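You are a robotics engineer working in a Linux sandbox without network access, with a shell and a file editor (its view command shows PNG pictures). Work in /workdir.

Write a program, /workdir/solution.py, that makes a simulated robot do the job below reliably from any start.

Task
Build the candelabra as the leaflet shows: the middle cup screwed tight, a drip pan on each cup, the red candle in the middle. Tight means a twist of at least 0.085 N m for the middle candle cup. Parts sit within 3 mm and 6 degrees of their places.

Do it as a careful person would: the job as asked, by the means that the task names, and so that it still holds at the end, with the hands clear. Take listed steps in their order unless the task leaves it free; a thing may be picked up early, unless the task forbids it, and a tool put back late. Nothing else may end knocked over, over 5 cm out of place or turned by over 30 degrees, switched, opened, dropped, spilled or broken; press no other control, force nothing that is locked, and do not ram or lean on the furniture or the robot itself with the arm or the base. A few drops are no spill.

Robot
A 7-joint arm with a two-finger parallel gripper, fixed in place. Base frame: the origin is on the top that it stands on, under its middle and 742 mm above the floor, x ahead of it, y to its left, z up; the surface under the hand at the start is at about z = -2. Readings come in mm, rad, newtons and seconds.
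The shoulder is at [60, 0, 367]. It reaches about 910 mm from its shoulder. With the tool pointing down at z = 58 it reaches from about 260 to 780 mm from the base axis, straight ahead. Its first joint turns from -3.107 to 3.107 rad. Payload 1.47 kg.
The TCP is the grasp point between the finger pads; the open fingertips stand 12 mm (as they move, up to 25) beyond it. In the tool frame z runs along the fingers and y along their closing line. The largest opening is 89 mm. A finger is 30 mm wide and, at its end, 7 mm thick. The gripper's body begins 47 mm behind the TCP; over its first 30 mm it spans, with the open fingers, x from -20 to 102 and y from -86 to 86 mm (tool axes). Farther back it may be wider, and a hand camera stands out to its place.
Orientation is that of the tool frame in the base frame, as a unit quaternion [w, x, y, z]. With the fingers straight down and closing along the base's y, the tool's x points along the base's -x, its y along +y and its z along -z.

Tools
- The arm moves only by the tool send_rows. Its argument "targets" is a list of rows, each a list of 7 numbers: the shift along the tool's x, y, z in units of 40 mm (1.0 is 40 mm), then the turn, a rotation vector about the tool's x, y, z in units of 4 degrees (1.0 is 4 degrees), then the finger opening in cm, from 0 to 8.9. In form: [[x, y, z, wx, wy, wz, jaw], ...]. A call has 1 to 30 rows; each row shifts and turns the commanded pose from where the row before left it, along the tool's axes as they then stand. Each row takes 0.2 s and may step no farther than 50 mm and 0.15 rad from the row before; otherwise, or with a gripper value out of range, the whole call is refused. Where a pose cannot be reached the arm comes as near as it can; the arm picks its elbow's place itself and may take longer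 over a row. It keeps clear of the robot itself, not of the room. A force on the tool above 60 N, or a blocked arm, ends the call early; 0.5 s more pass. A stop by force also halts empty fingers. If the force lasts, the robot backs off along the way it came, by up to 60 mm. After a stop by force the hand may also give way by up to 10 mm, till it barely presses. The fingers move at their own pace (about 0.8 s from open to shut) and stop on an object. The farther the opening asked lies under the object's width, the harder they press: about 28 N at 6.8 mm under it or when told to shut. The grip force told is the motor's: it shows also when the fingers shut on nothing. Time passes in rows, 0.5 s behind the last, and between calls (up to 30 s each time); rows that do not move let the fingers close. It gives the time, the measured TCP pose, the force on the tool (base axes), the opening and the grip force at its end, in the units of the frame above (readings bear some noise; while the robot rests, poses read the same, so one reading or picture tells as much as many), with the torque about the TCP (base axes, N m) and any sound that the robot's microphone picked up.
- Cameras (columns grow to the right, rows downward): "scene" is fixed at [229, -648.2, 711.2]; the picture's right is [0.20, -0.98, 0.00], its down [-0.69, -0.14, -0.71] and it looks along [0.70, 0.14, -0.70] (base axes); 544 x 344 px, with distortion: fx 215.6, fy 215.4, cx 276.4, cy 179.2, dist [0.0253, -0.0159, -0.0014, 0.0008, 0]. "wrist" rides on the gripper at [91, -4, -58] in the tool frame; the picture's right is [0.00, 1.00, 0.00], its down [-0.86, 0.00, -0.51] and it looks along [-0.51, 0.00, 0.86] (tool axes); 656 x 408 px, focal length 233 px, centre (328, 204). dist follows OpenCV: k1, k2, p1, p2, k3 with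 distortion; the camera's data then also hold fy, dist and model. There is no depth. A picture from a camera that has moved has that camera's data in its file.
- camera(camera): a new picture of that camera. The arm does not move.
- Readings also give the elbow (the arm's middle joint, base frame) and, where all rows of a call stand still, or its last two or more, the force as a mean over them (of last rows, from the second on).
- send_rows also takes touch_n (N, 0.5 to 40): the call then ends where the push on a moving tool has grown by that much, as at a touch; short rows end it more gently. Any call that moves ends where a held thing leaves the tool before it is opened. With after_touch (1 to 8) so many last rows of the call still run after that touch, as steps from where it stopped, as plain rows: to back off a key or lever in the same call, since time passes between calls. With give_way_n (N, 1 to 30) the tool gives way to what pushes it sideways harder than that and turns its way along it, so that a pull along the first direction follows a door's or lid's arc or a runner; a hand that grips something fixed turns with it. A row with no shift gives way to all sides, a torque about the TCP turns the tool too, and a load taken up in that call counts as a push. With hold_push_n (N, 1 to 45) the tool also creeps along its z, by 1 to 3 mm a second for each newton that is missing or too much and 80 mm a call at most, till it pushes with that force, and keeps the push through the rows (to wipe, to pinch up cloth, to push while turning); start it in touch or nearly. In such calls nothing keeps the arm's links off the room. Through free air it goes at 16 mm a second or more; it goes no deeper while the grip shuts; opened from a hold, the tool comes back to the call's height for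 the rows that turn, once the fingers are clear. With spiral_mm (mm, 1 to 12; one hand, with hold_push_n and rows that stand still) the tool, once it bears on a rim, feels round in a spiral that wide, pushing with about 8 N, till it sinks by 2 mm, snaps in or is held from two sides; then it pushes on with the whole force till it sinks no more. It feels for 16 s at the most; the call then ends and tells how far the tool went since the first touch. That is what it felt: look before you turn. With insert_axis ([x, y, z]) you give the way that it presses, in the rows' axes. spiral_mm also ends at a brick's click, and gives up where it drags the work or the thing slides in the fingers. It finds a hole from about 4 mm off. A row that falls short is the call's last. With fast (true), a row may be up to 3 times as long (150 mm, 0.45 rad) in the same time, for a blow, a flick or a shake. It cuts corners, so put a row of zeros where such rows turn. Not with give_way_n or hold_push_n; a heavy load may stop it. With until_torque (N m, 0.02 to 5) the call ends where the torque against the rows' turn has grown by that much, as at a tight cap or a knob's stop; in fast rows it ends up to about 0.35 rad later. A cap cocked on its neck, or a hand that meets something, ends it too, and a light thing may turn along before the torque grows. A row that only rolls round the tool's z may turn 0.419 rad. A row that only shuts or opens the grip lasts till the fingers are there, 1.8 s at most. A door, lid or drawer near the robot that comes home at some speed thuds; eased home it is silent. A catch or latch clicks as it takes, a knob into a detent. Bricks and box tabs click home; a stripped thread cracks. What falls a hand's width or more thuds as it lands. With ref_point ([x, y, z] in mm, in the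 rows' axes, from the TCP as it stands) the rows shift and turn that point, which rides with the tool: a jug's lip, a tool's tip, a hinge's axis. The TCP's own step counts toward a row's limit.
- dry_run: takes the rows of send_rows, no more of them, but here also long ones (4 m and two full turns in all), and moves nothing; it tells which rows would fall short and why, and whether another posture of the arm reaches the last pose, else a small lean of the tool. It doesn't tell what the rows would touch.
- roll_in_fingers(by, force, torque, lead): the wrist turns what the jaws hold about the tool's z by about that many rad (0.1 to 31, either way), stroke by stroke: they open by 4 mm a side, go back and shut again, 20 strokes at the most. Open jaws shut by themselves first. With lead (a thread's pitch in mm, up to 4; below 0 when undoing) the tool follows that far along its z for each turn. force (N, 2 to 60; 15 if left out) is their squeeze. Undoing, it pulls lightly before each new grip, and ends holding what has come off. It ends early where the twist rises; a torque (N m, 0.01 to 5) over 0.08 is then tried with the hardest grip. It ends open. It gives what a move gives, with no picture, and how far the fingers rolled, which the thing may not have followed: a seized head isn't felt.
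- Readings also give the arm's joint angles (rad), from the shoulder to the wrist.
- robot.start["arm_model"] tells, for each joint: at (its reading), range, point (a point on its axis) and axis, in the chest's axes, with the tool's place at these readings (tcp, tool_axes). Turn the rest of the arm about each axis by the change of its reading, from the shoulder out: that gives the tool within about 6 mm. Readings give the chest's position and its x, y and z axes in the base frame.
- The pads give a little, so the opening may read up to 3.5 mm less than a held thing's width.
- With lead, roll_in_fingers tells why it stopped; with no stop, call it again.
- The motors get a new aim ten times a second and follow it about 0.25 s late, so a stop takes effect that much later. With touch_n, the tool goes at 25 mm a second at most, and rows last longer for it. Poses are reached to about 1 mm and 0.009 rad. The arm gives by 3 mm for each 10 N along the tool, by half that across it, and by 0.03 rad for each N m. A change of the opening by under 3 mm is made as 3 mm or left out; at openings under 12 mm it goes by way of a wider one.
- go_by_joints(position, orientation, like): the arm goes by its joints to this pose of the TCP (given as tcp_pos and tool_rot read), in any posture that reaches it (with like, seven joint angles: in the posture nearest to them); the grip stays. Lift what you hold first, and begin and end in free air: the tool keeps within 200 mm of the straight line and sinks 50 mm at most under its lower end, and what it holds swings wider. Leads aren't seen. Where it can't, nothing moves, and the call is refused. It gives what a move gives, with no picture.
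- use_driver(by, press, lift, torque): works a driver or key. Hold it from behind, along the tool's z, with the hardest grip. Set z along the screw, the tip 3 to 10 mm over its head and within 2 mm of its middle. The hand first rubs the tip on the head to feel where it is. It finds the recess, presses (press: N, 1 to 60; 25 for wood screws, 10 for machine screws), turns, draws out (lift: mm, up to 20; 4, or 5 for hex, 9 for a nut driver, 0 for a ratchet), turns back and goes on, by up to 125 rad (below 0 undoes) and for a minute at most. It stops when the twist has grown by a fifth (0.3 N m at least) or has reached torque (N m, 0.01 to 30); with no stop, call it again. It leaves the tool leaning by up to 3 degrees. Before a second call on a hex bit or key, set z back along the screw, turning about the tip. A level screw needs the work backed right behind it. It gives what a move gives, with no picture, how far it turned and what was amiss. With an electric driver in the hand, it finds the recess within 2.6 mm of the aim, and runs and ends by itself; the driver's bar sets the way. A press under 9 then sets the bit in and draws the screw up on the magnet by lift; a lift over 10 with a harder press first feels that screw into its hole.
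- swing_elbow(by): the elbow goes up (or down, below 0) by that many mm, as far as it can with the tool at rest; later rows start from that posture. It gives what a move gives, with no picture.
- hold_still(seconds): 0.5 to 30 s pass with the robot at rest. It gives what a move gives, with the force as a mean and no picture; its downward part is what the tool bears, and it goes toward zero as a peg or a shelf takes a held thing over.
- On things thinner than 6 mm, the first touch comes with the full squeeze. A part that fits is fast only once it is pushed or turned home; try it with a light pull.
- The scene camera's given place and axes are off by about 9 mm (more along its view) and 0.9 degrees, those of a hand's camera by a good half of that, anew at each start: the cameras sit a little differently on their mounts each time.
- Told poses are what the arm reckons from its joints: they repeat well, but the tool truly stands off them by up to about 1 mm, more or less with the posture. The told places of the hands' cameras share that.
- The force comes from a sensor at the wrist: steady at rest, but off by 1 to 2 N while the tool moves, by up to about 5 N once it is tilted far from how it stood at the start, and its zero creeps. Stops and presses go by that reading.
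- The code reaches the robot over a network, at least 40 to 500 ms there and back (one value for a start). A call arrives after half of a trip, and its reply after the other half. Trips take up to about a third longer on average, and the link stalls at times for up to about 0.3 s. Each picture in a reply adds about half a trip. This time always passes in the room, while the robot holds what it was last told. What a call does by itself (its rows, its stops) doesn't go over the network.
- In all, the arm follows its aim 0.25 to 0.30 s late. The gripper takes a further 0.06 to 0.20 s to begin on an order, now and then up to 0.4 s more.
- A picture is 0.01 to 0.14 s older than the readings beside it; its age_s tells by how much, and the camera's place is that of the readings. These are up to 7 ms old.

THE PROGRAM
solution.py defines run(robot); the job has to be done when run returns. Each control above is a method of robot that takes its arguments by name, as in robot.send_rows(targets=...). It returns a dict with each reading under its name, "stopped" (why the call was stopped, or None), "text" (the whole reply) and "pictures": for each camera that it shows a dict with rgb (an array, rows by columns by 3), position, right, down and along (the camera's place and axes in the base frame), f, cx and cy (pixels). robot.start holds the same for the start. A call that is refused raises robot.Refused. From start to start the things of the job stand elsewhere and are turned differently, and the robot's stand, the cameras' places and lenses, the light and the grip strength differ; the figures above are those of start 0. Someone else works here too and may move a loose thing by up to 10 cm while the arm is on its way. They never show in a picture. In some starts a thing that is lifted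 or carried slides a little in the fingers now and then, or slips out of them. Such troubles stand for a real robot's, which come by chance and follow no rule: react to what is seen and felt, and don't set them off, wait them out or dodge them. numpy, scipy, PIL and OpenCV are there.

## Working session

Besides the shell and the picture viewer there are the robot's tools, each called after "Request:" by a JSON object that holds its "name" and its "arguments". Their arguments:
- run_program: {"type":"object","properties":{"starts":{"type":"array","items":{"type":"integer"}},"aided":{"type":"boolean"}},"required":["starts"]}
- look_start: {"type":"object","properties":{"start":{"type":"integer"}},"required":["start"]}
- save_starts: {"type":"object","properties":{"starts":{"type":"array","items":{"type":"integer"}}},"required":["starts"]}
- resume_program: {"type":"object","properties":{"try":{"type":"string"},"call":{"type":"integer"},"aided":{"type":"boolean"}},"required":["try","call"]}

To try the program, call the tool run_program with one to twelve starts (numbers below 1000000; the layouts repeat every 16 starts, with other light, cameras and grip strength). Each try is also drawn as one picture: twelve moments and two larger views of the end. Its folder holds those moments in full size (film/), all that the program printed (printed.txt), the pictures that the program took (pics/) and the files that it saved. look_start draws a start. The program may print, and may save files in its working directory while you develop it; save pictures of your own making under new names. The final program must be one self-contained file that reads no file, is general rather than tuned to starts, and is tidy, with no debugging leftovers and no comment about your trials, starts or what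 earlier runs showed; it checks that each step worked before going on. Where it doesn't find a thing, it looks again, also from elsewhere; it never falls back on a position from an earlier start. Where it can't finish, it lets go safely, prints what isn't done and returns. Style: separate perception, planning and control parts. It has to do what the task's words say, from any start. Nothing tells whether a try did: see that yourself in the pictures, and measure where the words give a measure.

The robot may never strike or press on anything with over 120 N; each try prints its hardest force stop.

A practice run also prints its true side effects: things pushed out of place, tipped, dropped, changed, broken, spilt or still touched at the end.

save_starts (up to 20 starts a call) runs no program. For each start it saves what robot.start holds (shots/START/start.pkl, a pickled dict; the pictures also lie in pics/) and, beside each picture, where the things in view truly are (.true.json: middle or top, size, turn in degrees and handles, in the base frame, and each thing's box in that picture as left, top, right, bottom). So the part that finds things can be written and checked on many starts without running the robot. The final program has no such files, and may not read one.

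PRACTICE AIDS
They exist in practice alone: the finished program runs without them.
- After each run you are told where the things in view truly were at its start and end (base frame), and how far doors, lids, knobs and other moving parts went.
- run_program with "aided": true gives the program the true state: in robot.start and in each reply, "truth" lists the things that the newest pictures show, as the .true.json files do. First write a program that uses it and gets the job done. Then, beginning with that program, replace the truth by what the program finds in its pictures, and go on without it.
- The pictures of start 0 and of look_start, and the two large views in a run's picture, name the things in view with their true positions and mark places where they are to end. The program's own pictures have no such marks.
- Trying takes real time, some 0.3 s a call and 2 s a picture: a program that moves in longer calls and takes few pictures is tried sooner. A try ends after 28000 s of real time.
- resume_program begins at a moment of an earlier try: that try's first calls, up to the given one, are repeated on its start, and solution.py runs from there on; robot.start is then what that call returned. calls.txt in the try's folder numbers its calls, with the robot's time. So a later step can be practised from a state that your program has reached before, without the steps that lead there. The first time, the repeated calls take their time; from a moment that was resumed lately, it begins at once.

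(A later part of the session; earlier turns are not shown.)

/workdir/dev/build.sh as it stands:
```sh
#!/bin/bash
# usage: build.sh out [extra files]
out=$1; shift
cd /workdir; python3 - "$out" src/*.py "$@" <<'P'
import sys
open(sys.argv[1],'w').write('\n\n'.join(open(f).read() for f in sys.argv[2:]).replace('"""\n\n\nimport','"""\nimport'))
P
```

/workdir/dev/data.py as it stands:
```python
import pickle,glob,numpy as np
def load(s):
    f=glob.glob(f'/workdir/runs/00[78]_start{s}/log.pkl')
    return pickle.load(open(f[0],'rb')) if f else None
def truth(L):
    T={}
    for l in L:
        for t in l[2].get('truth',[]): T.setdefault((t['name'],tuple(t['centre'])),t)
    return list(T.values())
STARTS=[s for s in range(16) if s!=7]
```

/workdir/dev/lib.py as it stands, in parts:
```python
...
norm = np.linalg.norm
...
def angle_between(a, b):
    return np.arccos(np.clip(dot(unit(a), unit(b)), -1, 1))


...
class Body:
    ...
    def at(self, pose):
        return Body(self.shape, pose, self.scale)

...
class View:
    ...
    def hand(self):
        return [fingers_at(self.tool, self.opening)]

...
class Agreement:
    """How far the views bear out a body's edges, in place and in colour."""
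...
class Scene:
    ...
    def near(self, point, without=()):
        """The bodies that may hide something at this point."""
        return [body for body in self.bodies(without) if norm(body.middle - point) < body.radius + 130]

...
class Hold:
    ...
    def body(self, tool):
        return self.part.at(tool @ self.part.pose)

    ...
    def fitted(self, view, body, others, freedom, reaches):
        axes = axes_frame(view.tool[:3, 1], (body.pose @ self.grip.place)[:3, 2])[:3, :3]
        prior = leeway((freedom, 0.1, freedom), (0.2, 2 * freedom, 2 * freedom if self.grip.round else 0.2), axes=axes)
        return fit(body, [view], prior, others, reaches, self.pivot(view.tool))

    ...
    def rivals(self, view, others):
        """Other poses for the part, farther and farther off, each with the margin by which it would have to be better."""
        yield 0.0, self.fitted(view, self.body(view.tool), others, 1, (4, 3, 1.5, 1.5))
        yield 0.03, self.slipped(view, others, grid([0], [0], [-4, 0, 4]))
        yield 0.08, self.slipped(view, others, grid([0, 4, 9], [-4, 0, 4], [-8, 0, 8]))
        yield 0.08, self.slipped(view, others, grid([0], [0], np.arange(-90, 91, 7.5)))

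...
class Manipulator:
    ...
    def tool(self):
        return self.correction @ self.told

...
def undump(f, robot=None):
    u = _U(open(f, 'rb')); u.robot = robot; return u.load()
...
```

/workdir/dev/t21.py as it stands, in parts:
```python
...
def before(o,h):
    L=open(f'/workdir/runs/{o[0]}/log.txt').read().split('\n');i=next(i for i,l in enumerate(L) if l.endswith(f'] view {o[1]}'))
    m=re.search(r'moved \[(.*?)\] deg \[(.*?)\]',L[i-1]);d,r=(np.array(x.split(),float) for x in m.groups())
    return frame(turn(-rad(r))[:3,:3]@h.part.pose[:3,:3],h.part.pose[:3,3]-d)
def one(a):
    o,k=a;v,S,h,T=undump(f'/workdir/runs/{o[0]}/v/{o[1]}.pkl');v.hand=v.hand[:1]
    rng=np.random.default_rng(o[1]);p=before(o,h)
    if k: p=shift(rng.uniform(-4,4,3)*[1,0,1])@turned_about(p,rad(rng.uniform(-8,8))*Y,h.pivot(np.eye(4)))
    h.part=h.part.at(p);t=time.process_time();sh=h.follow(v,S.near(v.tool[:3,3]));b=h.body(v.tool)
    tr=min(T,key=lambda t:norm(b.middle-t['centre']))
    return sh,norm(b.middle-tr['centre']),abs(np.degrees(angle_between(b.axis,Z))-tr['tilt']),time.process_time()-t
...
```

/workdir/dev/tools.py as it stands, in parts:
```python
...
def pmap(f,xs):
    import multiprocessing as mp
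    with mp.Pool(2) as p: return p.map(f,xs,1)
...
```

```bash
cd /workdir; cat src/50_manipulator.py src/40_kinematics.py src/22_parts.py src/24_leaflet.py
```

```text
# =====================================================================================
# Control
# =====================================================================================

class Setback(Exception):
    """A step did not work; it may on another try, after another look at this place."""

    def __init__(self, message, place=None):
        super().__init__(message)
        self.place = place


class Impasse(Exception):
    """The job cannot be finished."""


class Manipulator:
    """Moves the arm and the fingers, in true poses, and knows what they hold."""

    GUARD = 4.0

    def __init__(self, robot, planner, calibration):
        self.robot, self.planner, self.calibration = robot, planner, calibration
        self.kinematics = planner.kinematics
        self.jaw, self.hold = 89.0, None
        self.take(robot.start)

    def take(self, reading, aim=None):
        """Takes in a reading; true if the move ran to its end."""
        self.reading = reading
        self.joints, self.opening = np.array(reading["joint angles"]), reading["gripper_width"]
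        self.force, self.twist = np.array(reading["ft_force"]), reading["torque"][2]
        self.told = told_tool(reading)
        self.told_aim = aim if aim is not None and np.less(gap(aim, self.told), (4, 0.03)).all() else self.told
        if self.hold and self.opening < self.hold.width - 5:
            name, self.hold = self.hold.part.shape.name, None
            raise Setback(f"the {name} left the fingers", self.told[:3, 3])
        return not reading.get("stopped")

    @property
    def correction(self):
        return self.calibration.correction(self.joints[None])[0]

    @property
    def tool(self):
        return self.correction @ self.told

    @property
    def aim(self):
        return self.correction @ self.told_aim

    @property
    def held(self):
        return self.hold.body(self.tool)

    @property
    def balls(self):
        hand = hand_balls(round(self.opening))
        return np.vstack([hand, body_balls(self.hold.part)]) if self.hold else hand

    def tool_for(self, pose):
        """Where the tool has to be for the held part to have this pose."""
        return pose @ inverse(self.hold.part.pose)

    def send(self, poses, **options):
        """Sends told poses as rows; after a stop the aim is the point of their line that the tool got to."""
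        line = np.concatenate([[self.told_aim], poses])
        steps = inverse(line[:-1]) @ poses
        rows = np.c_[steps[:, :3, 3] / 40, np.degrees(rotvec_of(steps)) / 4, np.full(len(steps), self.jaw / 10)]
        reading = self.robot.send_rows(targets=rows.tolist(), **options)
        if not reading.get("stopped"):
            return self.take(reading, poses[-1])
        passed = np.concatenate([line_path(a, b, 0.25) for a, b in zip(line, poses)])
        return self.take(reading, passed[norm(passed[:, :3, 3] - reading["tcp_pos"], axis=1).argmin()])

    def follow(self, poses, **options):
        """Goes through the poses, one in each row; false if it was stopped on the way."""
        poses = inverse(self.correction) @ poses
        return all(self.send(poses[first:first + 30], **options) for first in range(0, len(poses), 30))

    def move(self, pose, step=15.0, **options):
        return self.follow(line_path(self.aim, pose, step), **options)

    def move_by(self, offset, step=15.0, **options):
        return self.move(shift(offset) @ self.aim, step, **options)

    def rest(self):
        """Lets the tool settle; it then stands within half a step of the controller from its aim."""
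        reading = self.robot.hold_still(seconds=0.5)
        lag = inverse(told_tool(reading)) @ self.told_aim
        self.take(reading, told_tool(reading) @ shift(lag[:3, 3].clip(-0.5, 0.5)) @ turn(rotvec_of(lag).clip(-0.0045, 0.0045)))

    def set_jaw(self, opening):
        self.jaw = float(np.clip(opening, 0, 89))
        self.follow(self.aim[None])

    def roll(self, lead, torque):
        """Turns what is between the fingers along a thread (back, if the lead is negative).

        Returns how far along the thread that should have taken it, and whether it was stopped.
        """
        self.hold = None
        reading = self.robot.roll_in_fingers(by=15 if lead > 0 else -15, force=20, torque=torque, lead=float(lead))
        stopped = not self.take(reading)
        self.jaw = self.opening
        return reading["fingers rolled"] * lead / (2 * np.pi), stopped

    def swing_to(self, joints):
        """Goes straight through joint space; false if it was stopped."""
        legs = int(np.ceil(abs(joints - self.joints)[:4].max() / 1.1 + 1e-9))
        for posture in np.linspace(self.joints, joints, legs + 1)[1:]:
            pose = self.kinematics.forward(posture[None])[0]
            x, y, z, w = Rotation.from_matrix(pose[:3, :3]).as_quat().tolist()
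            try:
                arrived = self.take(self.robot.go_by_joints(position=pose[:3, 3].tolist(), orientation=[w, x, y, z],
                                                            like=posture.tolist()))
            except self.robot.Refused:
                arrived = self.follow(self.kinematics.forward(self.kinematics.between(self.joints, posture)))
            if not arrived:
                return False
        return True

    def travel(self, postures):
        """Goes to the first of these postures to which there is a way: briskly above all things, then gently down."""
        space, floor = self.planner.space(), self.planner.scene.skyline
        for goal in postures[:6]:
            if route := space.route(self.joints, goal, self.balls, floor):
                break
        else:
            raise Setback("there is no free way for the arm")
        if not all(self.swing_to(posture) for posture in route if posture is not self.joints):
            raise Setback("the arm was stopped on its way", self.told[:3, 3])
        if route[1] is not goal:
            above = self.aim
            if not self.follow(self.kinematics.forward(self.kinematics.between(route[1], goal)[1:]), touch_n=self.GUARD):
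                self.planner.shunned.append(self.kinematics.forward(goal[None])[0])
                self.move(above)
                raise Setback("the hand met something", above[:3, 3])

    def climb(self, level):
        """Takes the whole hand up above this level."""
        posture = self.planner.space().climb(self.joints, self.balls, level)
        if posture is None or not self.swing_to(posture):
            self.move_by(max(level + 30 - self.tool[2, 3], 0) * Z, 10, touch_n=2 * self.GUARD)

    def travel_to(self, pose):
        postures, reached = self.kinematics.solve(pose[None], rounds=30)
        self.travel(postures[reached])

    def view(self):
        self.rest()
        view = View(self.robot.camera(camera="wrist")["pictures"]["wrist"], self.joints, self.opening)
        self.calibration.told_mounts.append(inverse(self.told) @ view.told)
        self.calibration.place(view)
        return view
# =====================================================================================
# Planning
# =====================================================================================

DOWN = turn(np.pi * X)


def leaning(azimuth, lean, roll=0.0):
    """The tool pointing down and leaning outward; at no roll its camera is on the outer side."""
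    about = np.multiply.outer
    return turn(about(azimuth, Z)) @ turn(about(lean, -Y)) @ turn(about(roll, Z)) @ DOWN


class Kinematics:
    """The arm's forward and inverse kinematics, for many postures at once."""

    LEVER = 200.0
    STRAIGHTEST_ELBOW = 0.56

    def __init__(self, start):
        model = start["arm_model"]
        chest = frame(np.array(start["chest axes"]).T, start["chest position"])
        self.at = np.array(model["at"])
        self.low, self.high = (np.array(model["range"]) + [0.08, -0.08]).T
        self.low[3] = self.STRAIGHTEST_ELBOW
        self.points = apply(chest, np.array(model["point"]))
        self.axes = unit(np.array(model["axis"]) @ chest[:3, :3].T)
        _, tool_y, tool_z = np.array(model["tool_axes"])
        self.tool = chest @ axes_frame(tool_y, tool_z, model["tcp"])
        self.shoulder = self.points[0]
        self.skews = np.cross(np.eye(3), self.axes[:, None])

    def azimuth(self, point):
        return yaw_of(point - self.shoulder)

    def radius(self, point):
        return norm((point - self.shoulder)[..., :2], axis=-1)

    def within_reach(self, tools):
        """Whether the wrist, which can circle the tool's axis, can be within an arm's length of the shoulder."""
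        wrist = apply(inverse(self.tool), self.points[5])
        to_shoulder = self.shoulder - tools[..., :3, 3]
        along = dot(to_shoulder, tools[..., :3, 2])
        across = np.sqrt(abs(dot(to_shoulder, to_shoulder) - along ** 2))
        length = norm(self.points[[0, 5]] - self.points[3], axis=1).sum()
        return np.hypot(along - wrist[2], across - norm(wrist[:2])) < length - 2

    def links(self, joints):
        """How each link has moved from the model's posture: (7, postures, 4, 4)."""
        moved, result = np.eye(4), []
        for angle, skew, point in zip((joints - self.at).T, self.skews, self.points):
            angle = angle[:, None, None]
            rotation = np.eye(3) + np.sin(angle) * skew + (1 - np.cos(angle)) * (skew @ skew)
            moved = moved @ frame(rotation, point - rotation @ point)
            result.append(moved)
        return np.array(result)

    def forward(self, joints):
        return self.links(joints)[-1] @ self.tool

    @staticmethod
    def between(start, goal):
        """Postures along a straight way through joint space, some 15 mm of the hand's way apart."""
        return np.linspace(start, goal, 2 + int(abs(goal - start) @ [50, 50, 30, 30, 20, 20, 8]))

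    def jacobians(self, links):
        axes = np.einsum("jnab,jb->nja", links[..., :3, :3], self.axes)
        points = np.einsum("jnab,jb->nja", links[..., :3, :], np.c_[self.points, np.ones(7)])
        tcp = (links[-1] @ self.tool)[:, None, :3, 3]
        return np.swapaxes(np.concatenate([np.cross(axes, tcp - points) / self.LEVER, axes], 2), 1, 2)

    def first_guess(self, poses):
        flange = poses[:, :3, 3] - 250 * poses[:, :3, 2]
        joints = np.tile([0, 0.3, 0, 1.8, 0, 0.8, 0], (len(poses), 1))
        joints[:, 0] = self.azimuth(flange)
        rest = inverse(self.forward(joints)) @ poses
        joints[:, 6] = np.arctan2(rest[:, 1, 0] - rest[:, 0, 1], rest[:, 0, 0] + rest[:, 1, 1])
        return joints

    def solve(self, poses, joints=None, rounds=16):
        """Postures with the elbow up that come nearest to the poses, and which of them get there."""
        joints = self.first_guess(poses) if joints is None else np.broadcast_to(joints, (len(poses), 7))
        for number in range(rounds):
            links = self.links(joints)
            tool, jacobian = links[-1] @ self.tool, self.jacobians(links)
            error = np.c_[(poses - tool)[:, :3, 3] / self.LEVER,
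                          np.cross(tool[:, :3, :3], poses[:, :3, :3], axis=1).sum(2) / 2]
            drift = -joints * [0, 0, 0.5, 0, 0.05, 0, 0] * (number < rounds - 5)
            square = jacobian @ np.swapaxes(jacobian, 1, 2) + (2e-4 + 0.05 * dot(error, error))[:, None, None] * np.eye(6)
            effort = np.linalg.solve(square, error[..., None] - jacobian @ drift[..., None])
            step = drift + (jacobian * effort).sum(1)
            joints = joints + step / np.maximum(abs(step).max(1, keepdims=True) / 0.5, 1)
            joints[:, 6] = wrap(joints[:, 6])
            joints[:, :6] = joints[:, :6].clip(self.low[:6], self.high[:6])
        return joints, (norm(error, axis=1) < 2e-3) & (abs(joints[:, 6]) < self.high[6])

    def strain(self, joints):
        """How awkward the postures are: near a joint's end, or near to losing a direction of motion."""
        weakest = np.linalg.svd(self.jacobians(self.links(joints)), compute_uv=False)[:, -1]
        room = np.minimum(joints - self.low, self.high - joints)
        return ramp(weakest, 0.3, 0.05) ** 2 + (ramp(room, 0.3, 0) ** 2).sum(1) + 0.05 * abs(joints[:, [4, 6]]).sum(1)

    def balls(self, joints):
        """Balls that enclose the elbow, the forearm and the wrist: their centres and radii."""
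        links = self.links(joints)
        across = np.array([[-1], [0], [1]])
        elbow = self.points[3] + 35 * across * self.axes[3]
        forearm = self.points[4] - np.outer(np.arange(40, 341, 30), self.axes[4])
        wrist = self.points[5] + 45 * across * self.axes[5]
        centres = np.hstack([apply_each(links[3], np.vstack([elbow, forearm])), apply_each(links[4], wrist)])
        return centres, np.repeat([62, 50, 50], [len(elbow), len(forearm), len(wrist)])
DARK, WARM, GREEN, RED, PLAIN = range(5)


def square(half):
    return [(-half, -half), (half, -half), (half, half), (-half, half)]


def pitches(*degrees):
    return [turn(rad(angle) * Y) for angle in degrees]


def spins(count):
    return turn(np.outer(np.arange(count) * 2 * np.pi / count, Z))


def round_grips(point, width, cost=0.0, folds=ROUND):
    """The grips round an upright cylinder that the part's symmetry does not repeat."""
    return [Grip(shift(point) @ spin, width, cost, True) for spin in spins(ROUND)[:ROUND // folds]]


def end_grips(height, radius):
    """The grips on both ends of a round part that lies on its side."""
    place = shift([radius, 0, height / 2]) @ axes_frame(Z, X)
    return [Grip(place @ spin, height, 1.0) for spin in spins(2)]


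def bar_grips(x, z, slope, cost):
    """The grips on an arm's square bar where it has this slope: by its flat sides, or across them."""
    place = shift([x, 0, z]) @ turn(rad(90 - slope) * Y)
    return [Grip(place @ spin, BAR_WIDTH - 0.6 * (side % 2), cost + 1.5 * (side % 2)) for side, spin in enumerate(spins(4))]


# The kit's measures are given for a foot 120 wide; the kit's scale is measured at run time.
FOOT_RIM, FOOT_TOP, STEM_TOP, STUD_TOP = 7.8, 15.0, 118.0, 133.3
FOOT = Shape("foot", [
    Lathe([(0, 0), (59.6, 0), (59.6, FOOT_RIM - 1.2), (58.4, FOOT_RIM), (17, FOOT_TOP), (0, FOOT_TOP)], DARK),
    box((-3.9, -3.9, 3), (3.9, 3.9, STEM_TOP), PLAIN),
    Lathe([(0, STEM_TOP - 1), (3, STEM_TOP - 1), (3, STUD_TOP - 1.6), (1.6, STUD_TOP), (0, STUD_TOP)], PLAIN)],
    folds=4)

COLUMN = Shape("column", [Lathe(
    [(5.7, 1.5), (7.2, 0), (16.3, 0), (16.3, 4.9), (14.1, 7.9), (17.15, 15.7), (17.15, 25.9), (14.1, 33.7),
     (16.3, 36.7), (16.3, 41.6), (7.2, 41.6), (5.7, 40.1)], WARM)],
    rests=pitches(0, 90), grips=round_grips(22 * Z, 34.3) + end_grips(41.6, 8))

HUB_TOP, SOCKET_RADIUS, SOCKET_DEPTH = 27.75, 16.95, 26.5
SOCKETS = spins(4) @ shift([SOCKET_RADIUS, 0, HUB_TOP])
HUB = Shape("hub", [Lathe([(0, 0), (26, 0), (26, HUB_TOP), (0, HUB_TOP)], WARM)],
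            [Mark(square(4.0), PLAIN, place) for place in (shift(HUB_TOP * Z), *SOCKETS)],
            rests=pitches(0, 90, 180), grips=round_grips(19 * Z, 52, folds=4), folds=4)

ARM_REACH, ARM_CUP_TOP, CUP_DEPTH, BAR_WIDTH = 73.0, 59.4, 18.8, 7.4
CUP_WALL = np.array([(13.9, -19.3), (13.9, -1.2), (13.38, 0), (11.6, 0), (10.55, -3.4), (10.55, -CUP_DEPTH), (0, -CUP_DEPTH)])
ARM = Shape("arm", [
    Lathe([(0, 36), (11.6, 36), *CUP_WALL + [0, ARM_CUP_TOP]], WARM, shift(ARM_REACH * X)),
    Prism([(18.2, 26.5), (26.3, 20.9), (35.1, 9.0), (50.1, 3.6), (65.0, 9.5), (74.6, 22.8), (76.4, 36.4),
           (69.7, 37.3), (68.1, 25.3), (60.7, 15.1), (50.0, 10.9), (39.3, 14.8), (31.0, 25.8), (20.2, 33.3),
           (-3.8, 33.3), (-3.8, 1), (-2.8, 0), (2.8, 0), (3.8, 1), (3.8, 26.5)], BAR_WIDTH, DARK)],
    rests=pitches(52, 20) + [turn(rad(-7.5) * Y) @ turn(side * np.pi / 2 * X) for side in (-1, 1)],
    grips=[*bar_grips(14, 29.9, 0, 0), *bar_grips(33, 17.6, -53, 0.2), *bar_grips(45, 9.1, -20, 0.4),
           *bar_grips(67, 18.2, 54, 1.5), *bar_grips(0, 17, 90, 1.5), *round_grips((ARM_REACH, 0, 50), 27.8, 1.2, 1)], folds=1)
BAR_OVER_HUB = 7.8

COLLAR = Shape("collar", [Lathe(
    [(5.65, 0), (21.2, 0), (21.2, 8.6), (17.35, 8.6), (13.6, 14.9), (13.05, 28.95), (5.65, 28.95)], WARM)],
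    rests=pitches(0, 110, 180), grips=round_grips(8 * Z, 42.4) + round_grips(10.5 * Z, 42.4, 2.5))

THREAD_PITCH, TIGHT = 1.0, 0.085
CUP = Shape("middle cup", [Lathe(
    [(0, 11), (3.4, 11), (3.4, 0), (11.8, 0), (11.8, 12.3), *CUP_WALL + [0, 35.4]], WARM)],
    rests=pitches(0, 86, 180), grips=round_grips(26 * Z, 27.8) + end_grips(35.4, 4))

PAN_RECESS = 4.4
PAN = Shape("drip pan", [Lathe(
    [(14.5, 0), (17.3, 0), (22.65, 5.2), (22.65, 14.2), (11.75, 7.0), (11.75, PAN_RECESS), (14.5, PAN_RECESS)], WARM)],
    rests=pitches(0, 90, 180), grips=round_grips(10 * Z, 45.3))

GREEN_CANDLE, RED_CANDLE = CANDLES = [
    Shape(name, [Lathe([(0, 0), (10.1, 0), (10.1, 100.6), (5.8, 106.4), (0, 106.4)], colour)],
          rests=pitches(0, 90), grips=round_grips(80 * Z, 20.2) + round_grips(58 * Z, 20.2, 0.1))
    for name, colour in (("green candle", GREEN), ("red candle", RED))]

BLOCK_HOLES = np.outer(44.4 * np.arange(-2, 3), X) + 4.4 * Z
BLOCK = Shape("candle block", [box((-112, -24, 0), (112, 24, 27), PLAIN)], folds=2)
SLEEVE = Shape("block round a candle", [Lathe([(0, 0), (22, 0), (22, 27), (0, 27)])])

RACK_HOLES = np.array([(0, 50.1 * place, 36.6) for place in (-1.5, -0.5, 0.5, 1.5)])
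RACK = Shape("rack", [Prism(
    [(-29, 0), (91, 0), (91, 7.4), (55.7, 7.4), (55.7, 13.1), (42.5, 13.1), (42.5, 7.4), (11.5, 7.4),
     (11.5, 36.6), (-11.5, 36.6), (-11.5, 7.4), (-29, 7.4)], 192.5, PLAIN)],
    [Mark(4.8 * heading(np.arange(8) * np.pi / 4)[:, :2], PLAIN, shift(hole)) for hole in RACK_HOLES], folds=1)

LEAFLET_WIDTH, LEAFLET_TOP, LEAFLET_LEAN = 400.0, 262.0, 0.532
LEAFLET = Shape("leaflet", [Prism([(0, 0), (-139, LEAFLET_TOP), (-147, LEAFLET_TOP), (-190, 0)], LEAFLET_WIDTH)])

STAND = Body(Shape("robot's stand", [
    box((-140, -125, 0), (140, 217, 102)),
    box((-132, 148, 0), (-78, 202, 800)),
    Lathe([(0, 0), (70, 0), (70, 280), (100, 300), (100, 430), (0, 430)], None, shift(60 * X))]))

WIDE_OPEN = 88.8
FINGER = Shape("finger", [
    box((-15.45, 2.4, -41), (15.45, 7.3, -1.65), DARK),
    box((-14.65, 0.1, -40), (14.65, 2.9, -1.05), DARK),
    box((-7.8, 6, -41), (7.8, 14, -11), DARK),
    Prism([(4, -75), (50, -75), (16, -36), (-0.8, -36), (-0.8, -43)], 33, None, turn(np.pi / 2 * Z))])


def finger_reach(opening):
    """How far the fingertips stand beyond the TCP."""
    return np.sqrt(55.0 ** 2 - (opening / 2 - 9) ** 2) - 30.0


def pad_contacts(part, tools, width):
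    """For each pose of the tool: the middle of the patch in which the pads meet the part (tool frame), and its radius."""
    pads = grid(np.linspace(-14, 14, 11), [0.7 - width / 2, width / 2 - 0.7], finger_reach(width) - np.linspace(1.5, 36, 13))
    touching = (part.distance(apply_each(tools, pads)) < 0) + 1e-6 * (norm(pads[:, ::2], axis=1) < 3)
    weights = touching / touching.sum(1, keepdims=True)
    middles = weights @ (pads * [1, 0, 1])
    return middles, np.sqrt(abs(weights @ dot(pads[:, ::2], pads[:, ::2]) - dot(middles, middles)))


def fingers_at(tool, opening):
    place = shift([0, opening / 2, finger_reach(opening)])
    return compound("fingers", [Body(FINGER, tool @ turn(side * Z) @ place) for side in (0, np.pi)], tool)
class Seat:
    """A part's place on the part that carries it, and the heights above it at which it can catch."""

    def __init__(self, name, shape, carrier, place, gates):
        self.name, self.shape, self.carrier, self.place, self.gates = name, shape, carrier, place, gates


def leaflet_steps():
    """The seats of the candelabra, step by step; within a step their order is free."""
    def on_stem(shape, height):
        return Seat(shape.name, shape, None, shift(height * Z), [STUD_TOP - height, max(STEM_TOP - height, 0)])

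    def in_cups(shape, cups, depth, gates):
        return [Seat(f"{shape.name} on the {cup.name}", shape, cup, shift(mouths[cup.shape] - depth * Z), gates)
                for cup in cups]

    mouths = {ARM: np.array([ARM_REACH, 0, ARM_CUP_TOP]), CUP: CUP.height * Z}
    hub_height = FOOT_TOP + COLUMN.height
    collar_height = hub_height + HUB_TOP + BAR_OVER_HUB
    hub, cup = on_stem(HUB, hub_height), on_stem(CUP, collar_height + COLLAR.height)
    arms = [Seat(f"{which} arm", ARM, hub, socket @ shift(-SOCKET_DEPTH * Z), [SOCKET_DEPTH])
            for which, socket in zip(("first", "second", "third", "fourth"), SOCKETS)]
    candle_gates = [CUP_DEPTH + 3, CUP_DEPTH]
    return [[on_stem(COLUMN, FOOT_TOP)], [hub], arms, [on_stem(COLLAR, collar_height)], [cup],
            in_cups(PAN, [*arms, cup], PAN_RECESS, [PAN_RECESS]),
            in_cups(GREEN_CANDLE, arms, CUP_DEPTH, candle_gates), in_cups(RED_CANDLE, [cup], CUP_DEPTH, candle_gates)]


STEPS = leaflet_steps()
SEATS = [seat for step in STEPS for seat in step]
```

```bash
cd /workdir; cat src/36_scene.py src/52_observer.py; sed -n 95,198p src/30_view.py
```

```text
class Scene:
    """What is known about the things on the table."""

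    def __init__(self):
        self.screens, self.clutter, self.loose = [STAND], [], []
        self.foot = self.rack = self.block = self.tabletop = None
        self.mounted, self.unchecked = {}, []
        self.work_lost = self.stem_known = False

    @property
    def table(self):
        return self.foot.position[2] if self.foot else 0.0

    @property
    def work(self):
        """The candelabra as far as it is built."""
        return compound("candelabra", [self.foot, *self.mounted.values()], self.foot.pose)

    @property
    def skyline(self):
        """The height of the tallest thing that could be shifted about."""
        return self.work.surface[:, 2].max()

    def bodies(self, without=()):
        known = [*self.screens, self.foot, self.rack, self.block, *self.mounted.values(), *self.loose]
        return [body for body in known if body and body not in without]

    def obstacles(self, without=()):
        return self.bodies(without) + self.clutter

    def near(self, point, without=()):
        """The bodies that may hide something at this point."""
        return [body for body in self.bodies(without) if norm(body.middle - point) < body.radius + 130]

    def mark_tabletop(self):
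        """Takes the area between the robot and the things on the table to be table."""
        things = [body for body in (self.foot, self.rack, self.block) if body]
        corners = [body.point(grid(*zip(*body.shape.bounds)) * 0.7) for body in things]
        self.tabletop = Delaunay(np.vstack([ORIGIN, *corners, *[body.middle for body in self.loose]])[:, :2])

    def on_table(self, points):
        return self.tabletop.find_simplex(points[:, :2]) >= 0

    def seat_pose(self, seat):
        carrier = self.mounted.get(seat.carrier, self.foot)
        return carrier.pose @ frame(seat.place[:3, :3], self.foot.scale * seat.place[:3, 3])

    def lying(self, shape):
        return [body for body in self.loose if body.shape is shape]

    def missing(self):
        """The shapes of which fewer lie about than are still needed."""
        needed = Counter(seat.shape for seat in SEATS if seat not in self.mounted)
        return list(needed - Counter(body.shape for body in self.loose))

    def move_work(self, pose):
        change = pose @ inverse(self.foot.pose)
        self.foot = self.foot.at(pose)
        self.mounted = {seat: body.at(change @ body.pose) for seat, body in self.mounted.items()}

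    def measure_foot(self, views):
        self.foot, self.stem_known = refine_foot(self.foot, views, list(self.mounted.values())), True
        self.loose = [Body(body.shape, body.pose, self.foot.scale) for body in self.loose]

    def follow_seat(self, seat, views):
        """Takes up small shifts of the candelabra and of the part that has the seat; false if they are gone."""
        if not self.follow_work(views):
            return False
        if seat.carrier:
            carrier = self.mounted[seat.carrier]
            prior = leeway((1, 1, 0.1), (0.2, 0.2, 1)) if len(views) == 1 else leeway(1, 1)
            self.mounted[seat.carrier] = fit(carrier, views, prior, self.near(carrier.middle, [carrier]), (3, 1.5))
        return True

    def part_over(self, seat, views, freedom=2.0):
        """The part that was put into the seat, where the views show it: in the seat or above it; else None."""
        part = self.mounted.get(seat) or Body(seat.shape, self.seat_pose(seat), self.foot.scale)
        others = self.near(part.middle, [part])
        tries = [fit(part.at(shift(height * Z) @ part.pose), views, leeway((freedom, freedom, 2), freedom), others, (4, 2, 1.5, 1.5))
                 for height in np.arange(0, seat.gates[0] + 3, 5)]
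        return likeliest(tries, views, others, 0.45)

    def misfit(self, seat, part):
        """How far a part is from its seat, where 1 is four fifths of what the task allows."""
        seated = part.at(self.seat_pose(seat))
        return max(norm(part.middle - seated.middle) / 2.4, angle_between(part.axis, seated.axis) / rad(4.8))

    def distance_from_arms(self, points):
        """How far the points are, seen from above, from where the arms are or will be."""
        arms = [Body(ARM, self.seat_pose(seat), self.foot.scale) for seat in SEATS if seat.shape is ARM]
        return cKDTree(np.vstack([arm.surface[:, :2] for arm in arms])).query(points[..., :2])[0]

    def open_seats(self):
        return next((seats for step in STEPS if (seats := [seat for seat in step if seat not in self.mounted])), [])

    def follow_work(self, views):
        """Takes up a small shift of the candelabra; false if it is no longer where it was."""
        others = self.near(self.foot.middle, [self.foot, *self.mounted.values()])
        turning = 3 if len(self.mounted) > 1 else 0.3
        work = fit(self.work, views, leeway((3, 3, 0), (0, 0, turning)), others, (5, 2.5, 1.5), self.foot.position)
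        agreement = Agreement(work, views, others, 1.5)
        if agreement.share > 0.5:
            self.move_work(work.pose)
        self.work_lost = agreement.share <= 0.5 and agreement.seen >= 30
        return not self.work_lost

    def find_work(self, views):
        """Finds the candelabra again after it was moved."""
        work, tries = self.work, []
        for spot in dark_discs(views, self.foot.position, 260, self.table, self.screens):
            near = best_views(views, spot + 60 * Z, 3, self.screens)
            for yaw in rad(np.arange(0, 360, 15 if len(self.mounted) > 1 else 360)):
                guess = work.at(frame(work.pose[:3, :3], spot) @ turn(yaw * Z))
                tries.append(fit(guess, near, leeway((10, 10, 0), (0, 0, 10)), self.screens, (8, 4, 2, 1.5), spot))
        work = likeliest(tries, views, self.screens, 0.5)
        if work:
            self.move_work(work.pose)
            self.work_lost, self.stem_known = False, len(self.mounted) > 1
        return work is not None

    def refitted(self, body, views, prior):
        """The body as these views show it; None if it is not there."""
        others = self.near(body.middle, [body])
        fitted = fit(body, views, prior, others, (6, 3, 1.5, 1.5))
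        return fitted if Agreement(fitted, views, others, 1.3).share > 0.55 else None

    def replace(self, old, new):
        self.loose = [body for body in self.loose if body is not old] + [new] * (new is not None)
        return new

    def update(self, part, views, prior):
        return self.replace(part, self.refitted(part, views, prior))

    def still_there(self, body, views):
        """False if the views show that the body is no longer where it was."""
        close = [view for view in views if view.frames(view.project(body.middle), 15) and norm(view.eye - body.middle) < 420]
        agreement = Agreement(body, close, self.near(body.middle, [body]), 2.5)
        return agreement.seen < 40 or agreement.share > 0.45

    def forget_moved(self, views):
        self.loose = [body for body in self.loose if self.still_there(body, views)]

    def adopt_seated(self):
        """A loose part that is found to sit in its seat counts as mounted."""
        for seat, part in itertools.product(self.open_seats(), self.loose):
            if part.shape is seat.shape is not CUP and self.misfit(seat, part) < 1:
                self.mounted[seat] = part
                self.unchecked.append(seat)
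                self.replace(part, None)

    def search(self, views, centre, half):
        """Adds the missing parts that the views show; returns the spots that stay unexplained."""
        identifier = Identifier(views, self.foot, self.screens)
        unexplained = []
        for spot, shapes in coloured_spots(views, centre, half, self.foot, self.screens):
            if set(shapes) & set(self.missing()) and not self.explains(spot):
                body = identifier.identify(spot, shapes, self.bodies(self.screens))
                if body and not self.explains(body.middle):
                    self.loose.append(body)
                else:
                    unexplained.append(spot)
        standing = [body for body in self.loose if body.shape in CANDLES and body.axis[2] > 0.97]
        if not self.block or sum(self.block.distance(candle.position[None])[0] > 0 for candle in standing) > 1:
            self.block = find_block(standing, views, self.foot, self.screens) or self.block
        return [spot for spot in unexplained if not self.explains(spot)]

    def explains(self, spot):
        column = spot - np.outer([0, 10, 20], Z)
        return any(body.distance(column).min() < 12 for body in [*self.loose, *self.mounted.values()])
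class Observer:
    """Takes the camera to where it is needed and keeps the scene up to date."""

    SURVEY_HEIGHT = 400.0

    def __init__(self, arm):
        self.arm, self.planner, self.scene = arm, arm.planner, arm.planner.scene
        self.kinematics, self.calibration = arm.kinematics, arm.calibration
        self.table_colour = None
        self.survey_views, self.hints = [], []

    def view(self):
        """A picture from where the arm stands; it also shows how a held part sits."""
        view, hold = self.arm.view(), self.arm.hold
        if self.table_colour is not None:
            view.set_table_colour(self.table_colour)
        if hold:
            hold.follow(view, self.scene.near(view.tool[:3, 3]))
            view.hand.append(hold.body(view.tool))
        return view

    def look(self, point, earlier=(), nearest=170):
        """A view of the point from another side than these, past the fingers and what they hold."""
        arm, eyes = self.arm, [view.eye for view in earlier]
        sight = self.calibration.mount @ turn(rad(18 if arm.hold else 8 if arm.opening < 80 else 0) * X)
        arm.travel(self.planner.viewpoints(point, sight, arm.balls, arm.joints, eyes, nearest))
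        return self.view()

    def look_round(self, point, count, nearest):
        views = []
        for _ in range(count):
            views.append(self.look(point, views, nearest))
        return views

    def rise(self):
        """Takes the hand up above all things on the table, and away from the robot's own column."""
        position = self.arm.tool[:3, 3]
        outward = max(330 - self.kinematics.radius(position), 0) * heading(self.kinematics.azimuth(position))
        up = max(self.SURVEY_HEIGHT - position[2], 0) * Z
        self.arm.move_by(0.2 * outward + 0.3 * up, 30)
        self.arm.move_by(0.8 * outward + 0.7 * up, 30)

    def ring(self, radius, lean, azimuths, rolls):
        """Views from high above the table, on an arc round the robot."""
        views = []
        for azimuth, roll in zip(rad(azimuths), itertools.cycle(rad(rolls))):
            position = self.kinematics.shoulder * [1, 1, 0] + radius * heading(azimuth) + self.SURVEY_HEIGHT * Z
            pose = shift(position) @ leaning(azimuth, rad(lean), roll)
            if not self.arm.swing_to(self.kinematics.solve(pose[None])[0][0]):
                break
            views.append(self.view())
        return views

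    def overview(self, azimuths):
        return self.ring(420, 8, azimuths, (-15, 15)) + self.ring(630, 28, azimuths[::-1], (50, -50))

    def survey(self):
        """Finds the foot, the parts and all that is in the way."""
        scene, views = self.scene, self.survey_views
        self.rise()
        for azimuths in (np.linspace(-60, 80, 6), np.linspace(-110, 110, 8), np.linspace(-160, 160, 9)):
            views += self.overview(azimuths)
            self.calibration.solve(views)
            scene.screens = [STAND, *find_leaflets(self.calibration.feature_points(views), views)]
            scene.foot = find_foot(views, scene.screens)
            if scene.foot:
                break
        else:
            raise Impasse("the foot is nowhere to be seen")
        self.table_colour = table_colour_round(scene.foot, views)
        for view in views:
            view.set_table_colour(self.table_colour)
        scene.rack = find_rack(views, scene.foot, scene.screens)
        self.hints = scene.search(views, scene.foot.position, 500)
        scene.clutter = find_clutter(views, scene.foot, scene.screens, scene.bodies(scene.screens))
        scene.mark_tabletop()

    def find_work(self):
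        for nearest in (360, 440):
            if self.scene.find_work(self.look_round(self.scene.foot.position, 3, nearest)):
                return
        raise Setback("the candelabra is no longer to be found")

    def watch_work(self, height, count, nearest=170):
        """So many close views of the candelabra that all show it in the same place."""
        for _ in range(4):
            views = []
            while len(views) < count and (not views or self.scene.follow_work(views[-1:])):
                views.append(self.look(self.scene.foot.point(height * Z), views, nearest))
            if len(views) == count and self.scene.follow_work(views[-1:]):
                return views
            self.find_work()
        raise Setback("the candelabra does not stay in place")

    def measure_foot(self):
        """Close views of the foot sharpen the calibration and show how its stem is turned."""
        views = self.watch_work(0.8 * STEM_TOP, 6, 160)
        if self.survey_views:
            self.calibration.solve(self.survey_views + views)
            self.survey_views = []
        self.scene.measure_foot(views)

    def inspect(self, part):
        """The part as two close views show it."""
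        place, views = part.middle, []
        for prior in (leeway((5, 5, 1), 2), leeway(3, 5)):
            views.append(self.look(part.middle, views))
            part = self.scene.update(part, views, prior)
            if not part:
                raise Setback("a part is not where it was", place)
        return part

    def review(self, place):
        """Looks at what has changed round this place."""
        scene = self.scene
        views = self.look_round(np.r_[place[:2], scene.table + 20], 4, 280)
        if scene.follow_work(views):
            scene.forget_moved(views)
            scene.search(views, place, 260)
            scene.adopt_seated()

    def search(self):
        """Looks for missing parts: closely at a spot that could not be made out, or else all over the table again."""
        scene = self.scene
        self.hints = [spot for spot in self.hints if not scene.explains(spot)]
        if self.hints:
            spot = self.hints[0]
            self.hints = [other for other in self.hints[:8] if norm(other - spot) > 100]
            self.review(spot)
            return
        self.arm.climb(self.SURVEY_HEIGHT - 50)
        middle = np.degrees(self.kinematics.azimuth(scene.foot.position)) + self.planner.random.uniform(-12, 12)
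        views = self.overview(middle + np.linspace(-80, 80, 7))
        if scene.follow_work(views):
            scene.forget_moved(views)
            self.hints = scene.search(views, scene.foot.position, 650)

    def confirm(self, seat):
        """Checks from two or more sides that a part sits in its seat; if it does not, it counts as loose again."""
        scene, views = self.scene, []
        place = scene.mounted[seat].middle
        while len(views) < 4:
            views.append(self.look(place, views))
            if not (scene.follow_work(views[-1:]) and scene.follow_seat(seat, views)):
                return
            part = scene.part_over(seat, views) if len(views) > 1 else None
            if part and scene.misfit(seat, part) < 0.6 + 0.15 * len(views):
                scene.mounted[seat] = part
                scene.unchecked.remove(seat)
                return
        del scene.mounted[seat]
        scene.unchecked.remove(seat)
        scene.replace(None, part)
        raise Setback(f"the {seat.name} does not sit in its place", None if part else place)

    def inspect_work(self):
        """Looks the finished candelabra over, and notes the pans and candles that need a closer look."""
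        scene, views = self.scene, self.watch_work(STUD_TOP, 4, 260)
        for seat in (seat for seat in SEATS if seat.shape in (PAN, *CANDLES)):
            part = scene.follow_seat(seat, views) and scene.part_over(seat, views)
            if not part or scene.misfit(seat, part) > 1.2:
                scene.unchecked.append(seat)


def sample(image, pixels):
    """The image interpolated at any array of pixel positions."""
    flat = pixels.reshape(-1, 2).astype(np.float32)
    count = len(flat)
    flat = np.concatenate([flat, np.zeros((256 - count % 256, 2), np.float32)]).reshape(-1, 256, 2)
    values = cv2.remap(image, flat.clip(-9, 9999), None, cv2.INTER_LINEAR, borderMode=cv2.BORDER_REPLICATE)
    return values.reshape(-1, *image.shape[2:])[:count].reshape(pixels.shape[:-1] + image.shape[2:])


class Outline:
    """The edges of a body that one view should show."""

    def __init__(self, view, body, others, spacing=2.0):
        size = view.millimetres_per_pixel(body.middle)
        columns = body.edges(view.eye, max(spacing * size, body.radius / 40))
        keep = view.frames(view.project(columns[0]))
        keep[keep] = ~view.hidden(columns[0][keep], [body])
        keep[keep] = ~view.hidden(columns[0][keep], [*others, *view.hand], -size)
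        self.view = view
        self.points, tangents, outward, self.contour, self.colour = (c[keep] for c in columns)
        self.pixels = view.project(self.points)
        across = unit(view.project(self.points + 0.1 * tangents) - self.pixels)[:, ::-1] * [1, -1]
        outside = dot(across, view.project(self.points + 0.1 * outward) - self.pixels) > 0
        self.normals = np.where(outside[:, None], across, -across)

    def match(self, reach):
        """Looks across each edge for its like in the picture: offsets (pixels) and their weights."""
        steps = np.arange(-reach - 2, reach + 2.01, 0.5)
        pixels = self.pixels[:, None] + steps[:, None] * self.normals[:, None]
        profile = sample(self.view.image, pixels)
        contrast = norm(profile[:, 4:-2] - profile[:, 2:-4], axis=-1)
        left, middle, right = contrast[:, :-2], contrast[:, 1:-1], contrast[:, 2:]
        strength = middle / np.sqrt(profile[:, 4:-4].mean(-1) + 20)
        fits = self.view.colour_at(pixels, self.colour[:, None])
        inner, outer = fits[:, :-8], fits[:, 8:]
        coloured = (self.contour & (self.colour != PLAIN))[:, None]
        likely = np.where(coloured, 0.15 + 0.15 * inner + 0.7 * np.maximum(inner - outer, 0), 0.5)
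        peaks = (middle >= left) & (middle > right)
        score = peaks * strength * likely * np.exp(-0.5 * (steps[4:-4] / reach) ** 2)
        best = np.arange(len(score)), score.argmax(1)
        curve = np.minimum(left[best] - 2 * middle[best] + right[best], -1e-6)
        offsets = steps[4:-4][best[1]] + np.clip(0.25 * (left[best] - right[best]) / curve, -0.3, 0.3)
        return offsets, peaks[best] * ramp(strength[best], 0.4, 1.6) * likely[best]

    def slopes(self, pivot):
        """How the edges move across themselves with a shift, a turn about the pivot and a growth."""
        camera = self.view.camera[:3, :3]
        local = (self.points - self.view.eye) @ camera
        depthwise = -dot(self.normals, local[:, :2]) / local[:, 2]
        pull = (np.c_[self.normals, depthwise] * self.view.focal / local[:, 2:]) @ camera.T
        levers = self.points - pivot
        return np.c_[pull, np.cross(levers, pull), dot(levers, pull)]


def leeway(position, rotation, scale=0.0, axes=np.eye(3)):
    """How far a fit may go: deviations in mm, in degrees (along and about the axes) and in scale."""
    spreads = np.r_[np.broadcast_to(position, 3), rad(np.broadcast_to(rotation, 3)), scale] + 1e-5
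    basis = np.eye(7)
    basis[:3, :3] = basis[3:6, 3:6] = axes
    return basis @ np.diag(spreads ** -2.0) @ basis.T


EDGE_NOISE = 1.2


def fit(body, views, prior, others=(), reaches=(6, 3, 1.5), pivot=None):
    """Moves a body until its edges lie on the edges in the views."""
    pivot = body.middle if pivot is None else pivot
    total = np.zeros(7)
    for reach in reaches if views else ():
        outlines = [Outline(view, body, others) for view in views]
        slopes = np.vstack([o.slopes(pivot) for o in outlines])
        offsets, weights = joined([o.match(reach) for o in outlines])
        if reach > 3:
            weights = weights * np.concatenate([o.contour for o in outlines])
        step = np.zeros(7)
        for tolerance in np.geomspace(reach, max(reach / 4, 0.45), 8):
            trust = weights / (1 + ((offsets - slopes @ step) / tolerance) ** 2) ** 2 / EDGE_NOISE ** 2
            weighted = slopes.T * trust
            step = np.linalg.solve(weighted @ slopes + prior, weighted @ offsets - prior @ total)
        total += step
        pose = shift(step[6] * (body.position - pivot)) @ body.pose
        body = Body(body.shape, shift(step[:3]) @ turned_about(pose, step[3:6], pivot), body.scale * (1 + step[6]))
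        pivot = pivot + step[:3]
    return body


class Agreement:
    """How far the views bear out a body's edges, in place and in colour."""

    def __init__(self, body, views, others=(), tolerance=1.0):
        self.borne = self.seen = 0.0
        for view in views:
            outline = Outline(view, body, others)
            offsets, weights = outline.match(2 * tolerance)
            inside = view.colour_at(outline.pixels - 2 * outline.normals, outline.colour)
            inside = np.where(outline.colour == PLAIN, 1, ramp(inside, -0.08, 0.3))
            value = np.where(outline.contour, 1.0, 0.4)
            self.borne += (value * inside * ramp(weights, 0, 0.2) * np.exp(-0.5 * (offsets / tolerance) ** 2)).sum()
            self.seen += value.sum()
        self.share = self.borne / (self.seen + 5)
        self.evidence = self.borne - 0.6 * self.seen
```

```bash
cd /workdir/dev; cat > t22.py <<'E'
from t21 import *
import sys
def detail(key):
    run,n=key.split(':')
    o=[o for o in H if o[0].endswith('_'+run) or o[0][9:]==run if o[1]==int(n)][0]
    v,S,h,T=undump(f'/workdir/runs/{o[0]}/v/{o[1]}.pkl');v.hand=v.hand[:1]
    h.part=h.part.at(before(o,h));oth=S.near(v.tool[:3,3])
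    out=f'{o[0]}:{n} {o[2][:6]} '
    def rep(b):
        tr=min(T,key=lambda t:norm(b.middle-t['centre']));a=Agreement(b,[v],oth)
        return f'[s{a.share:.2f} n{a.seen:.0f} e{a.evidence:.0f} d{norm(b.middle-tr["centre"]):.1f} t{abs(np.degrees(angle_between(b.axis,Z))-tr["tilt"]):.0f}] '
    out+=rep(h.body(v.tool))+rep(h.fitted(v,h.body(v.tool),oth,0.3,(1.5,1.5)))
    for m,r in h.rivals(v,oth): out+=rep(r)
    return out
for l in pmap(detail,sys.argv[1:]): print(l)
E
./build.sh lib.py debug.py 2>/dev/null || (cd ..; dev/build.sh dev/lib.py dev/debug.py); timeout 500 python3 t22.py 1:27 12:22 4:215 4:216 2:205 2:206 8:53 8:54 8:55 14:77 4:80; cat src_023/38_hold.py | sed -n 20,70p
```

```text
024_start1:27 column [s0.51 n290 e-25 d0.3 t0] [s0.56 n292 e-10 d0.2 t0] [s0.56 n291 e-10 d0.3 t0] [s0.67 n279 e22 d3.5 t5] [s0.67 n279 e24 d3.5 t5] [s0.67 n280 e24 d3.5 t5] 
024_start12:22 column [s0.50 n338 e-32 d0.5 t0] [s0.59 n336 e-0 d0.3 t0] [s0.60 n334 e2 d0.5 t0] [s0.68 n320 e28 d3.8 t5] [s0.68 n320 e28 d3.8 t5] [s0.68 n320 e28 d3.8 t5] 
023_start4:215 green  [s0.64 n175 e10 d1.2 t0] [s0.64 n180 e10 d1.1 t0] [s0.63 n179 e9 d1.2 t0] [s0.65 n179 e12 d1.1 t0] [s0.68 n180 e17 d1.6 t0] [s0.72 n196 e27 d38.2 t53] 
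023_start4:216 green  [s0.55 n137 e-4 d0.9 t1] [s0.51 n149 e-10 d0.8 t1] [s0.53 n139 e-7 d0.2 t0] [s0.58 n134 e0 d1.4 t1] [s0.60 n127 e3 d1.8 t1] [s0.75 n194 e33 d38.0 t53] 
024_start2:205 green  [s0.30 n190 e-55 d1.2 t1] [s0.34 n201 e-51 d1.0 t1] [s0.34 n201 e-51 d1.1 t1] [s0.33 n192 e-49 d1.2 t0] [s0.62 n201 e7 d10.5 t12] [s0.40 n155 e-29 d21.2 t31] 
024_start2:206 green  [s0.47 n201 e-24 d1.2 t0] [s0.48 n201 e-23 d1.2 t0] [s0.48 n201 e-23 d1.3 t0] [s0.47 n201 e-23 d1.4 t0] [s0.61 n201 e5 d11.8 t16] [s0.47 n201 e-23 d1.4 t0] 
024_start8:53 arm [s0.23 n169 e-61 d2.4 t4] [s0.23 n143 e-52 d2.4 t3] [s0.29 n145 e-43 d2.5 t2] [s0.51 n152 e-11 d1.5 t3] [s0.66 n159 e12 d7.3 t5] [s0.51 n152 e-11 d1.6 t3] 
024_start8:54 arm [s0.28 n146 e-45 d2.0 t2] [s0.28 n145 e-45 d2.0 t1] [s0.29 n145 e-44 d2.1 t1] [s0.50 n150 e-12 d5.3 t3] [s0.66 n158 e12 d8.1 t6] [s0.50 n151 e-13 d5.3 t3] 
024_start8:55 arm [s0.20 n156 e-62 d10.2 t8] [s0.20 n156 e-61 d10.2 t8] [s0.21 n157 e-60 d10.1 t7] [s0.46 n184 e-23 d12.8 t3] [s0.63 n204 e10 d10.7 t1] [s0.60 n202 e3 d6.1 t8] 
024_start14:77 arm [s0.24 n147 e-51 d3.2 t2] [s0.25 n147 e-51 d3.3 t2] [s0.26 n149 e-49 d3.0 t1] [s0.49 n156 e-15 d5.6 t3] [s0.49 n156 e-15 d5.6 t3] [s0.49 n156 e-15 d5.6 t3] 
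023_start4:80 arm [s0.08 n171 e-89 d19.6 t0] [s0.09 n172 e-87 d19.6 t0] [s0.09 n171 e-88 d19.6 t0] [s0.20 n149 e-58 d17.6 t6] [s0.68 n182 e19 d4.7 t7] [s0.57 n188 e-3 d11.6 t16] 

    def fitted(self, view, body, others, freedom, reaches):
        axes = axes_frame(view.tool[:3, 1], (body.pose @ self.grip.place)[:3, 2])[:3, :3]
        prior = leeway((freedom, 0.1, freedom), (0.2, 2 * freedom, 2 * freedom if self.grip.round else 0.2), axes=axes)
        return fit(body, [view], prior, others, reaches, self.pivot(view.tool))

    def slipped(self, view, others):
        """The likeliest of the poses that the part can have slid or swivelled into."""
        body, pivot, closing = self.body(view.tool), self.pivot(view.tool), view.tool[:3, 1]
        slips = np.vstack([grid([0], np.arange(-90, 91, 10)), grid([4, 9], [-15, 0, 15])])
        guesses = [body.at(shift(-drop * unit(Z - closing[2] * closing)) @ turned_about(body.pose, rad(angle) * closing, pivot))
                   for drop, angle in slips]
        return likeliest([self.fitted(view, guess, others, 4, (14, 8, 4, 2, 1.5)) for guess in guesses], [view], others, -1)

    def follow(self, view, others):
        """Takes up how the part now sits in the fingers, and how much of it the view bears out."""
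        best = self.fitted(view, self.body(view.tool), others, 1, (4, 3, 1.5, 1.5))
        agreement = Agreement(best, [view], others)
        if agreement.share < 0.78:
            rival = self.slipped(view, others)
            challenge = Agreement(rival, [view], others)
            if challenge.share > agreement.share + 0.08 and challenge.evidence > max(agreement.evidence, 0) + 8:
                best, agreement = rival, challenge
        self.part = best.at(inverse(view.tool) @ best.pose)
        self.certain = agreement.share > 0.55 or agreement.seen < 30
        return agreement.share
```

```bash
cd /workdir/dev; cat vv.py; cat tools.py | head -60; timeout 300 python3 vv.py 024_start1:27 024_start2:205 023_start4:216 024_start8:53 024_start14:77 023_start4:80
```

```text
import sys;sys.path.insert(0,'/workdir/dev')
from tools import *
# usage: vv.py run:view[,view..] ... [-z half]  draws the model over logged views
ims=[];args=sys.argv[1:];half=None;raw='-r' in args
if raw: args.remove('-r')
if '-z' in args: i=args.index('-z');half=float(args[i+1]);del args[i:i+2]
for a in args:
    r,ns=a.split(':')
    for n in ns.split(','):
        v,S,h,T=undump(f'/workdir/runs/{r}/v/{n}.pkl')
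        hand=v.hand[:1];bs=[b for b in S.bodies(S.screens)]+([h.body(v.tool)] if h else []);v.hand=hand
        if half:
            c=v.project(h.body(v.tool).middle) if h else v.centre;size=(400,400);k=200/half
        else: c=v.centre;size=(984,612);k=1.5
        M=np.c_[np.eye(2)*k,np.array(size)/2-k*c]
        im=cv2.warpAffine((255*(v.rgb[:,:,::-1]/255.)**.75).astype(np.uint8),M,size,flags=cv2.INTER_CUBIC)
        for b in ([] if raw else bs):
            o=Outline(v,b,[x for x in bs if x is not b and norm(x.middle-b.middle)<200])
            for p in o.pixels: cv2.circle(im,tuple(((p*k+M[:,2])*16).astype(int)),12,(255,255,0) if h and b is bs[-1] else (0,255,0),-1,cv2.LINE_AA,4)
        cv2.putText(im,f'{r}:{n}',(4,14),0,.5,(255,0,255),1);ims.append(im)
sheet(ims,min(len(ims),3 if half else 2))
import sys,os,time;sys.path.insert(0,'/workdir/dev')
os.environ['OPENBLAS_NUM_THREADS']='1'
from data import *
from lib import *
import lib
np.set_printoptions(suppress=True,linewidth=170,precision=2)
def start(s): return pickle.load(open(f'/workdir/shots/{s%16}/start.pkl','rb'))
def rawviews(s,L=None):
    L=L or load(s);cal=Calibration(Kinematics(start(s)));V=[]
    for l in L:
        if 'wrist' not in l[2]['pictures']: continue
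        v=View(l[2]['pictures']['wrist'],np.array(l[1]['joint angles']),l[1]['gripper_width']);v.tag=l[0];v.truth=l[2].get('truth')
        cal.told_mounts.append(inverse(told_tool(l[1]))@v.told);V.append(v)
    for v in V: cal.place(v)
    return V,cal
def views(s,L=None):
    V,cal=rawviews(s,L);c=pickle.load(open('/workdir/dev/cal.pkl','rb'))[s];cal.errors=c['errors']
    for v in V: cal.place(v);v.set_table_colour(c['colour'])
    return V
def overlay(v,b,size=440,others=(),half=None,gamma=.8,flip=False):
    bs=b if isinstance(b,list) else [b]
    O=[Outline(v,b,others) for b in bs];px=np.vstack([o.pixels for o in O])
    if not len(px): return np.zeros((size,size,3),np.uint8)
    c=(px.min(0)+px.max(0))/2;h=half or np.ptp(px,axis=0).max()/2+5;k=size/2/h*(-1 if flip else 1)
    im=cv2.warpAffine((255*(v.rgb[:,:,::-1]/255.)**gamma).astype(np.uint8),np.c_[np.eye(2)*k,size/2-k*c],(size,size),flags=cv2.INTER_CUBIC)
    for o in O:
        for p,ct in zip(o.pixels,o.contour): cv2.circle(im,tuple((((p-c)*k+size/2)*16).astype(int)),16,(0,255,0) if ct else (255,255,0),-1,cv2.LINE_AA,4)
    return im
def whole(v,bs,k=1):
    im=cv2.resize(v.rgb[:,:,::-1],None,fx=k,fy=k,interpolation=cv2.INTER_CUBIC)
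    for b in bs:
        if all(s.colour is None for s in b.shape.solids):
            sh=Shape('x',[s.placed(np.eye(4)) for s in b.shape.solids])
            for s in sh.solids: s.colour=PLAIN
            b=Body(sh,b.pose,b.scale)
        o=Outline(v,b,())
        for p in o.pixels: im[int((p[1]+.5)*k),int((p[0]+.5)*k)]=(255,0,0)
    return im
def sheet(ims,n,name='a'):
    ims=list(ims)
    while len(ims)%n: ims.append(ims[0]*0)
    cv2.imwrite(f'/workdir/dev/{name}.png',np.vstack([np.hstack(ims[i:i+n]) for i in range(0,len(ims),n)]))
def pmap(f,xs):
    import multiprocessing as mp
    with mp.Pool(2) as p: return p.map(f,xs,1)
def topdown(S,extra=(),k=.55):
    im=np.full((int(1300*k),int(1100*k),3),255,np.uint8)
    def pts(P,c):
        for p in P: cv2.circle(im,(int((p[0]+100)*k),int((650-p[1])*k)),0,c,-1)
    for b in S.bodies(): pts(b.surface,{ARM:(0,0,0),PAN:(0,160,220),CUP:(255,0,255),GREEN_CANDLE:(0,160,0),RED_CANDLE:(0,0,255),FOOT:(255,0,0)}.get(b.shape,(130,130,130)))
    for c in S.clutter: pts(c.surface,(0,0,255))
    for e in extra: pts(e,(200,200,0))
    return im
```

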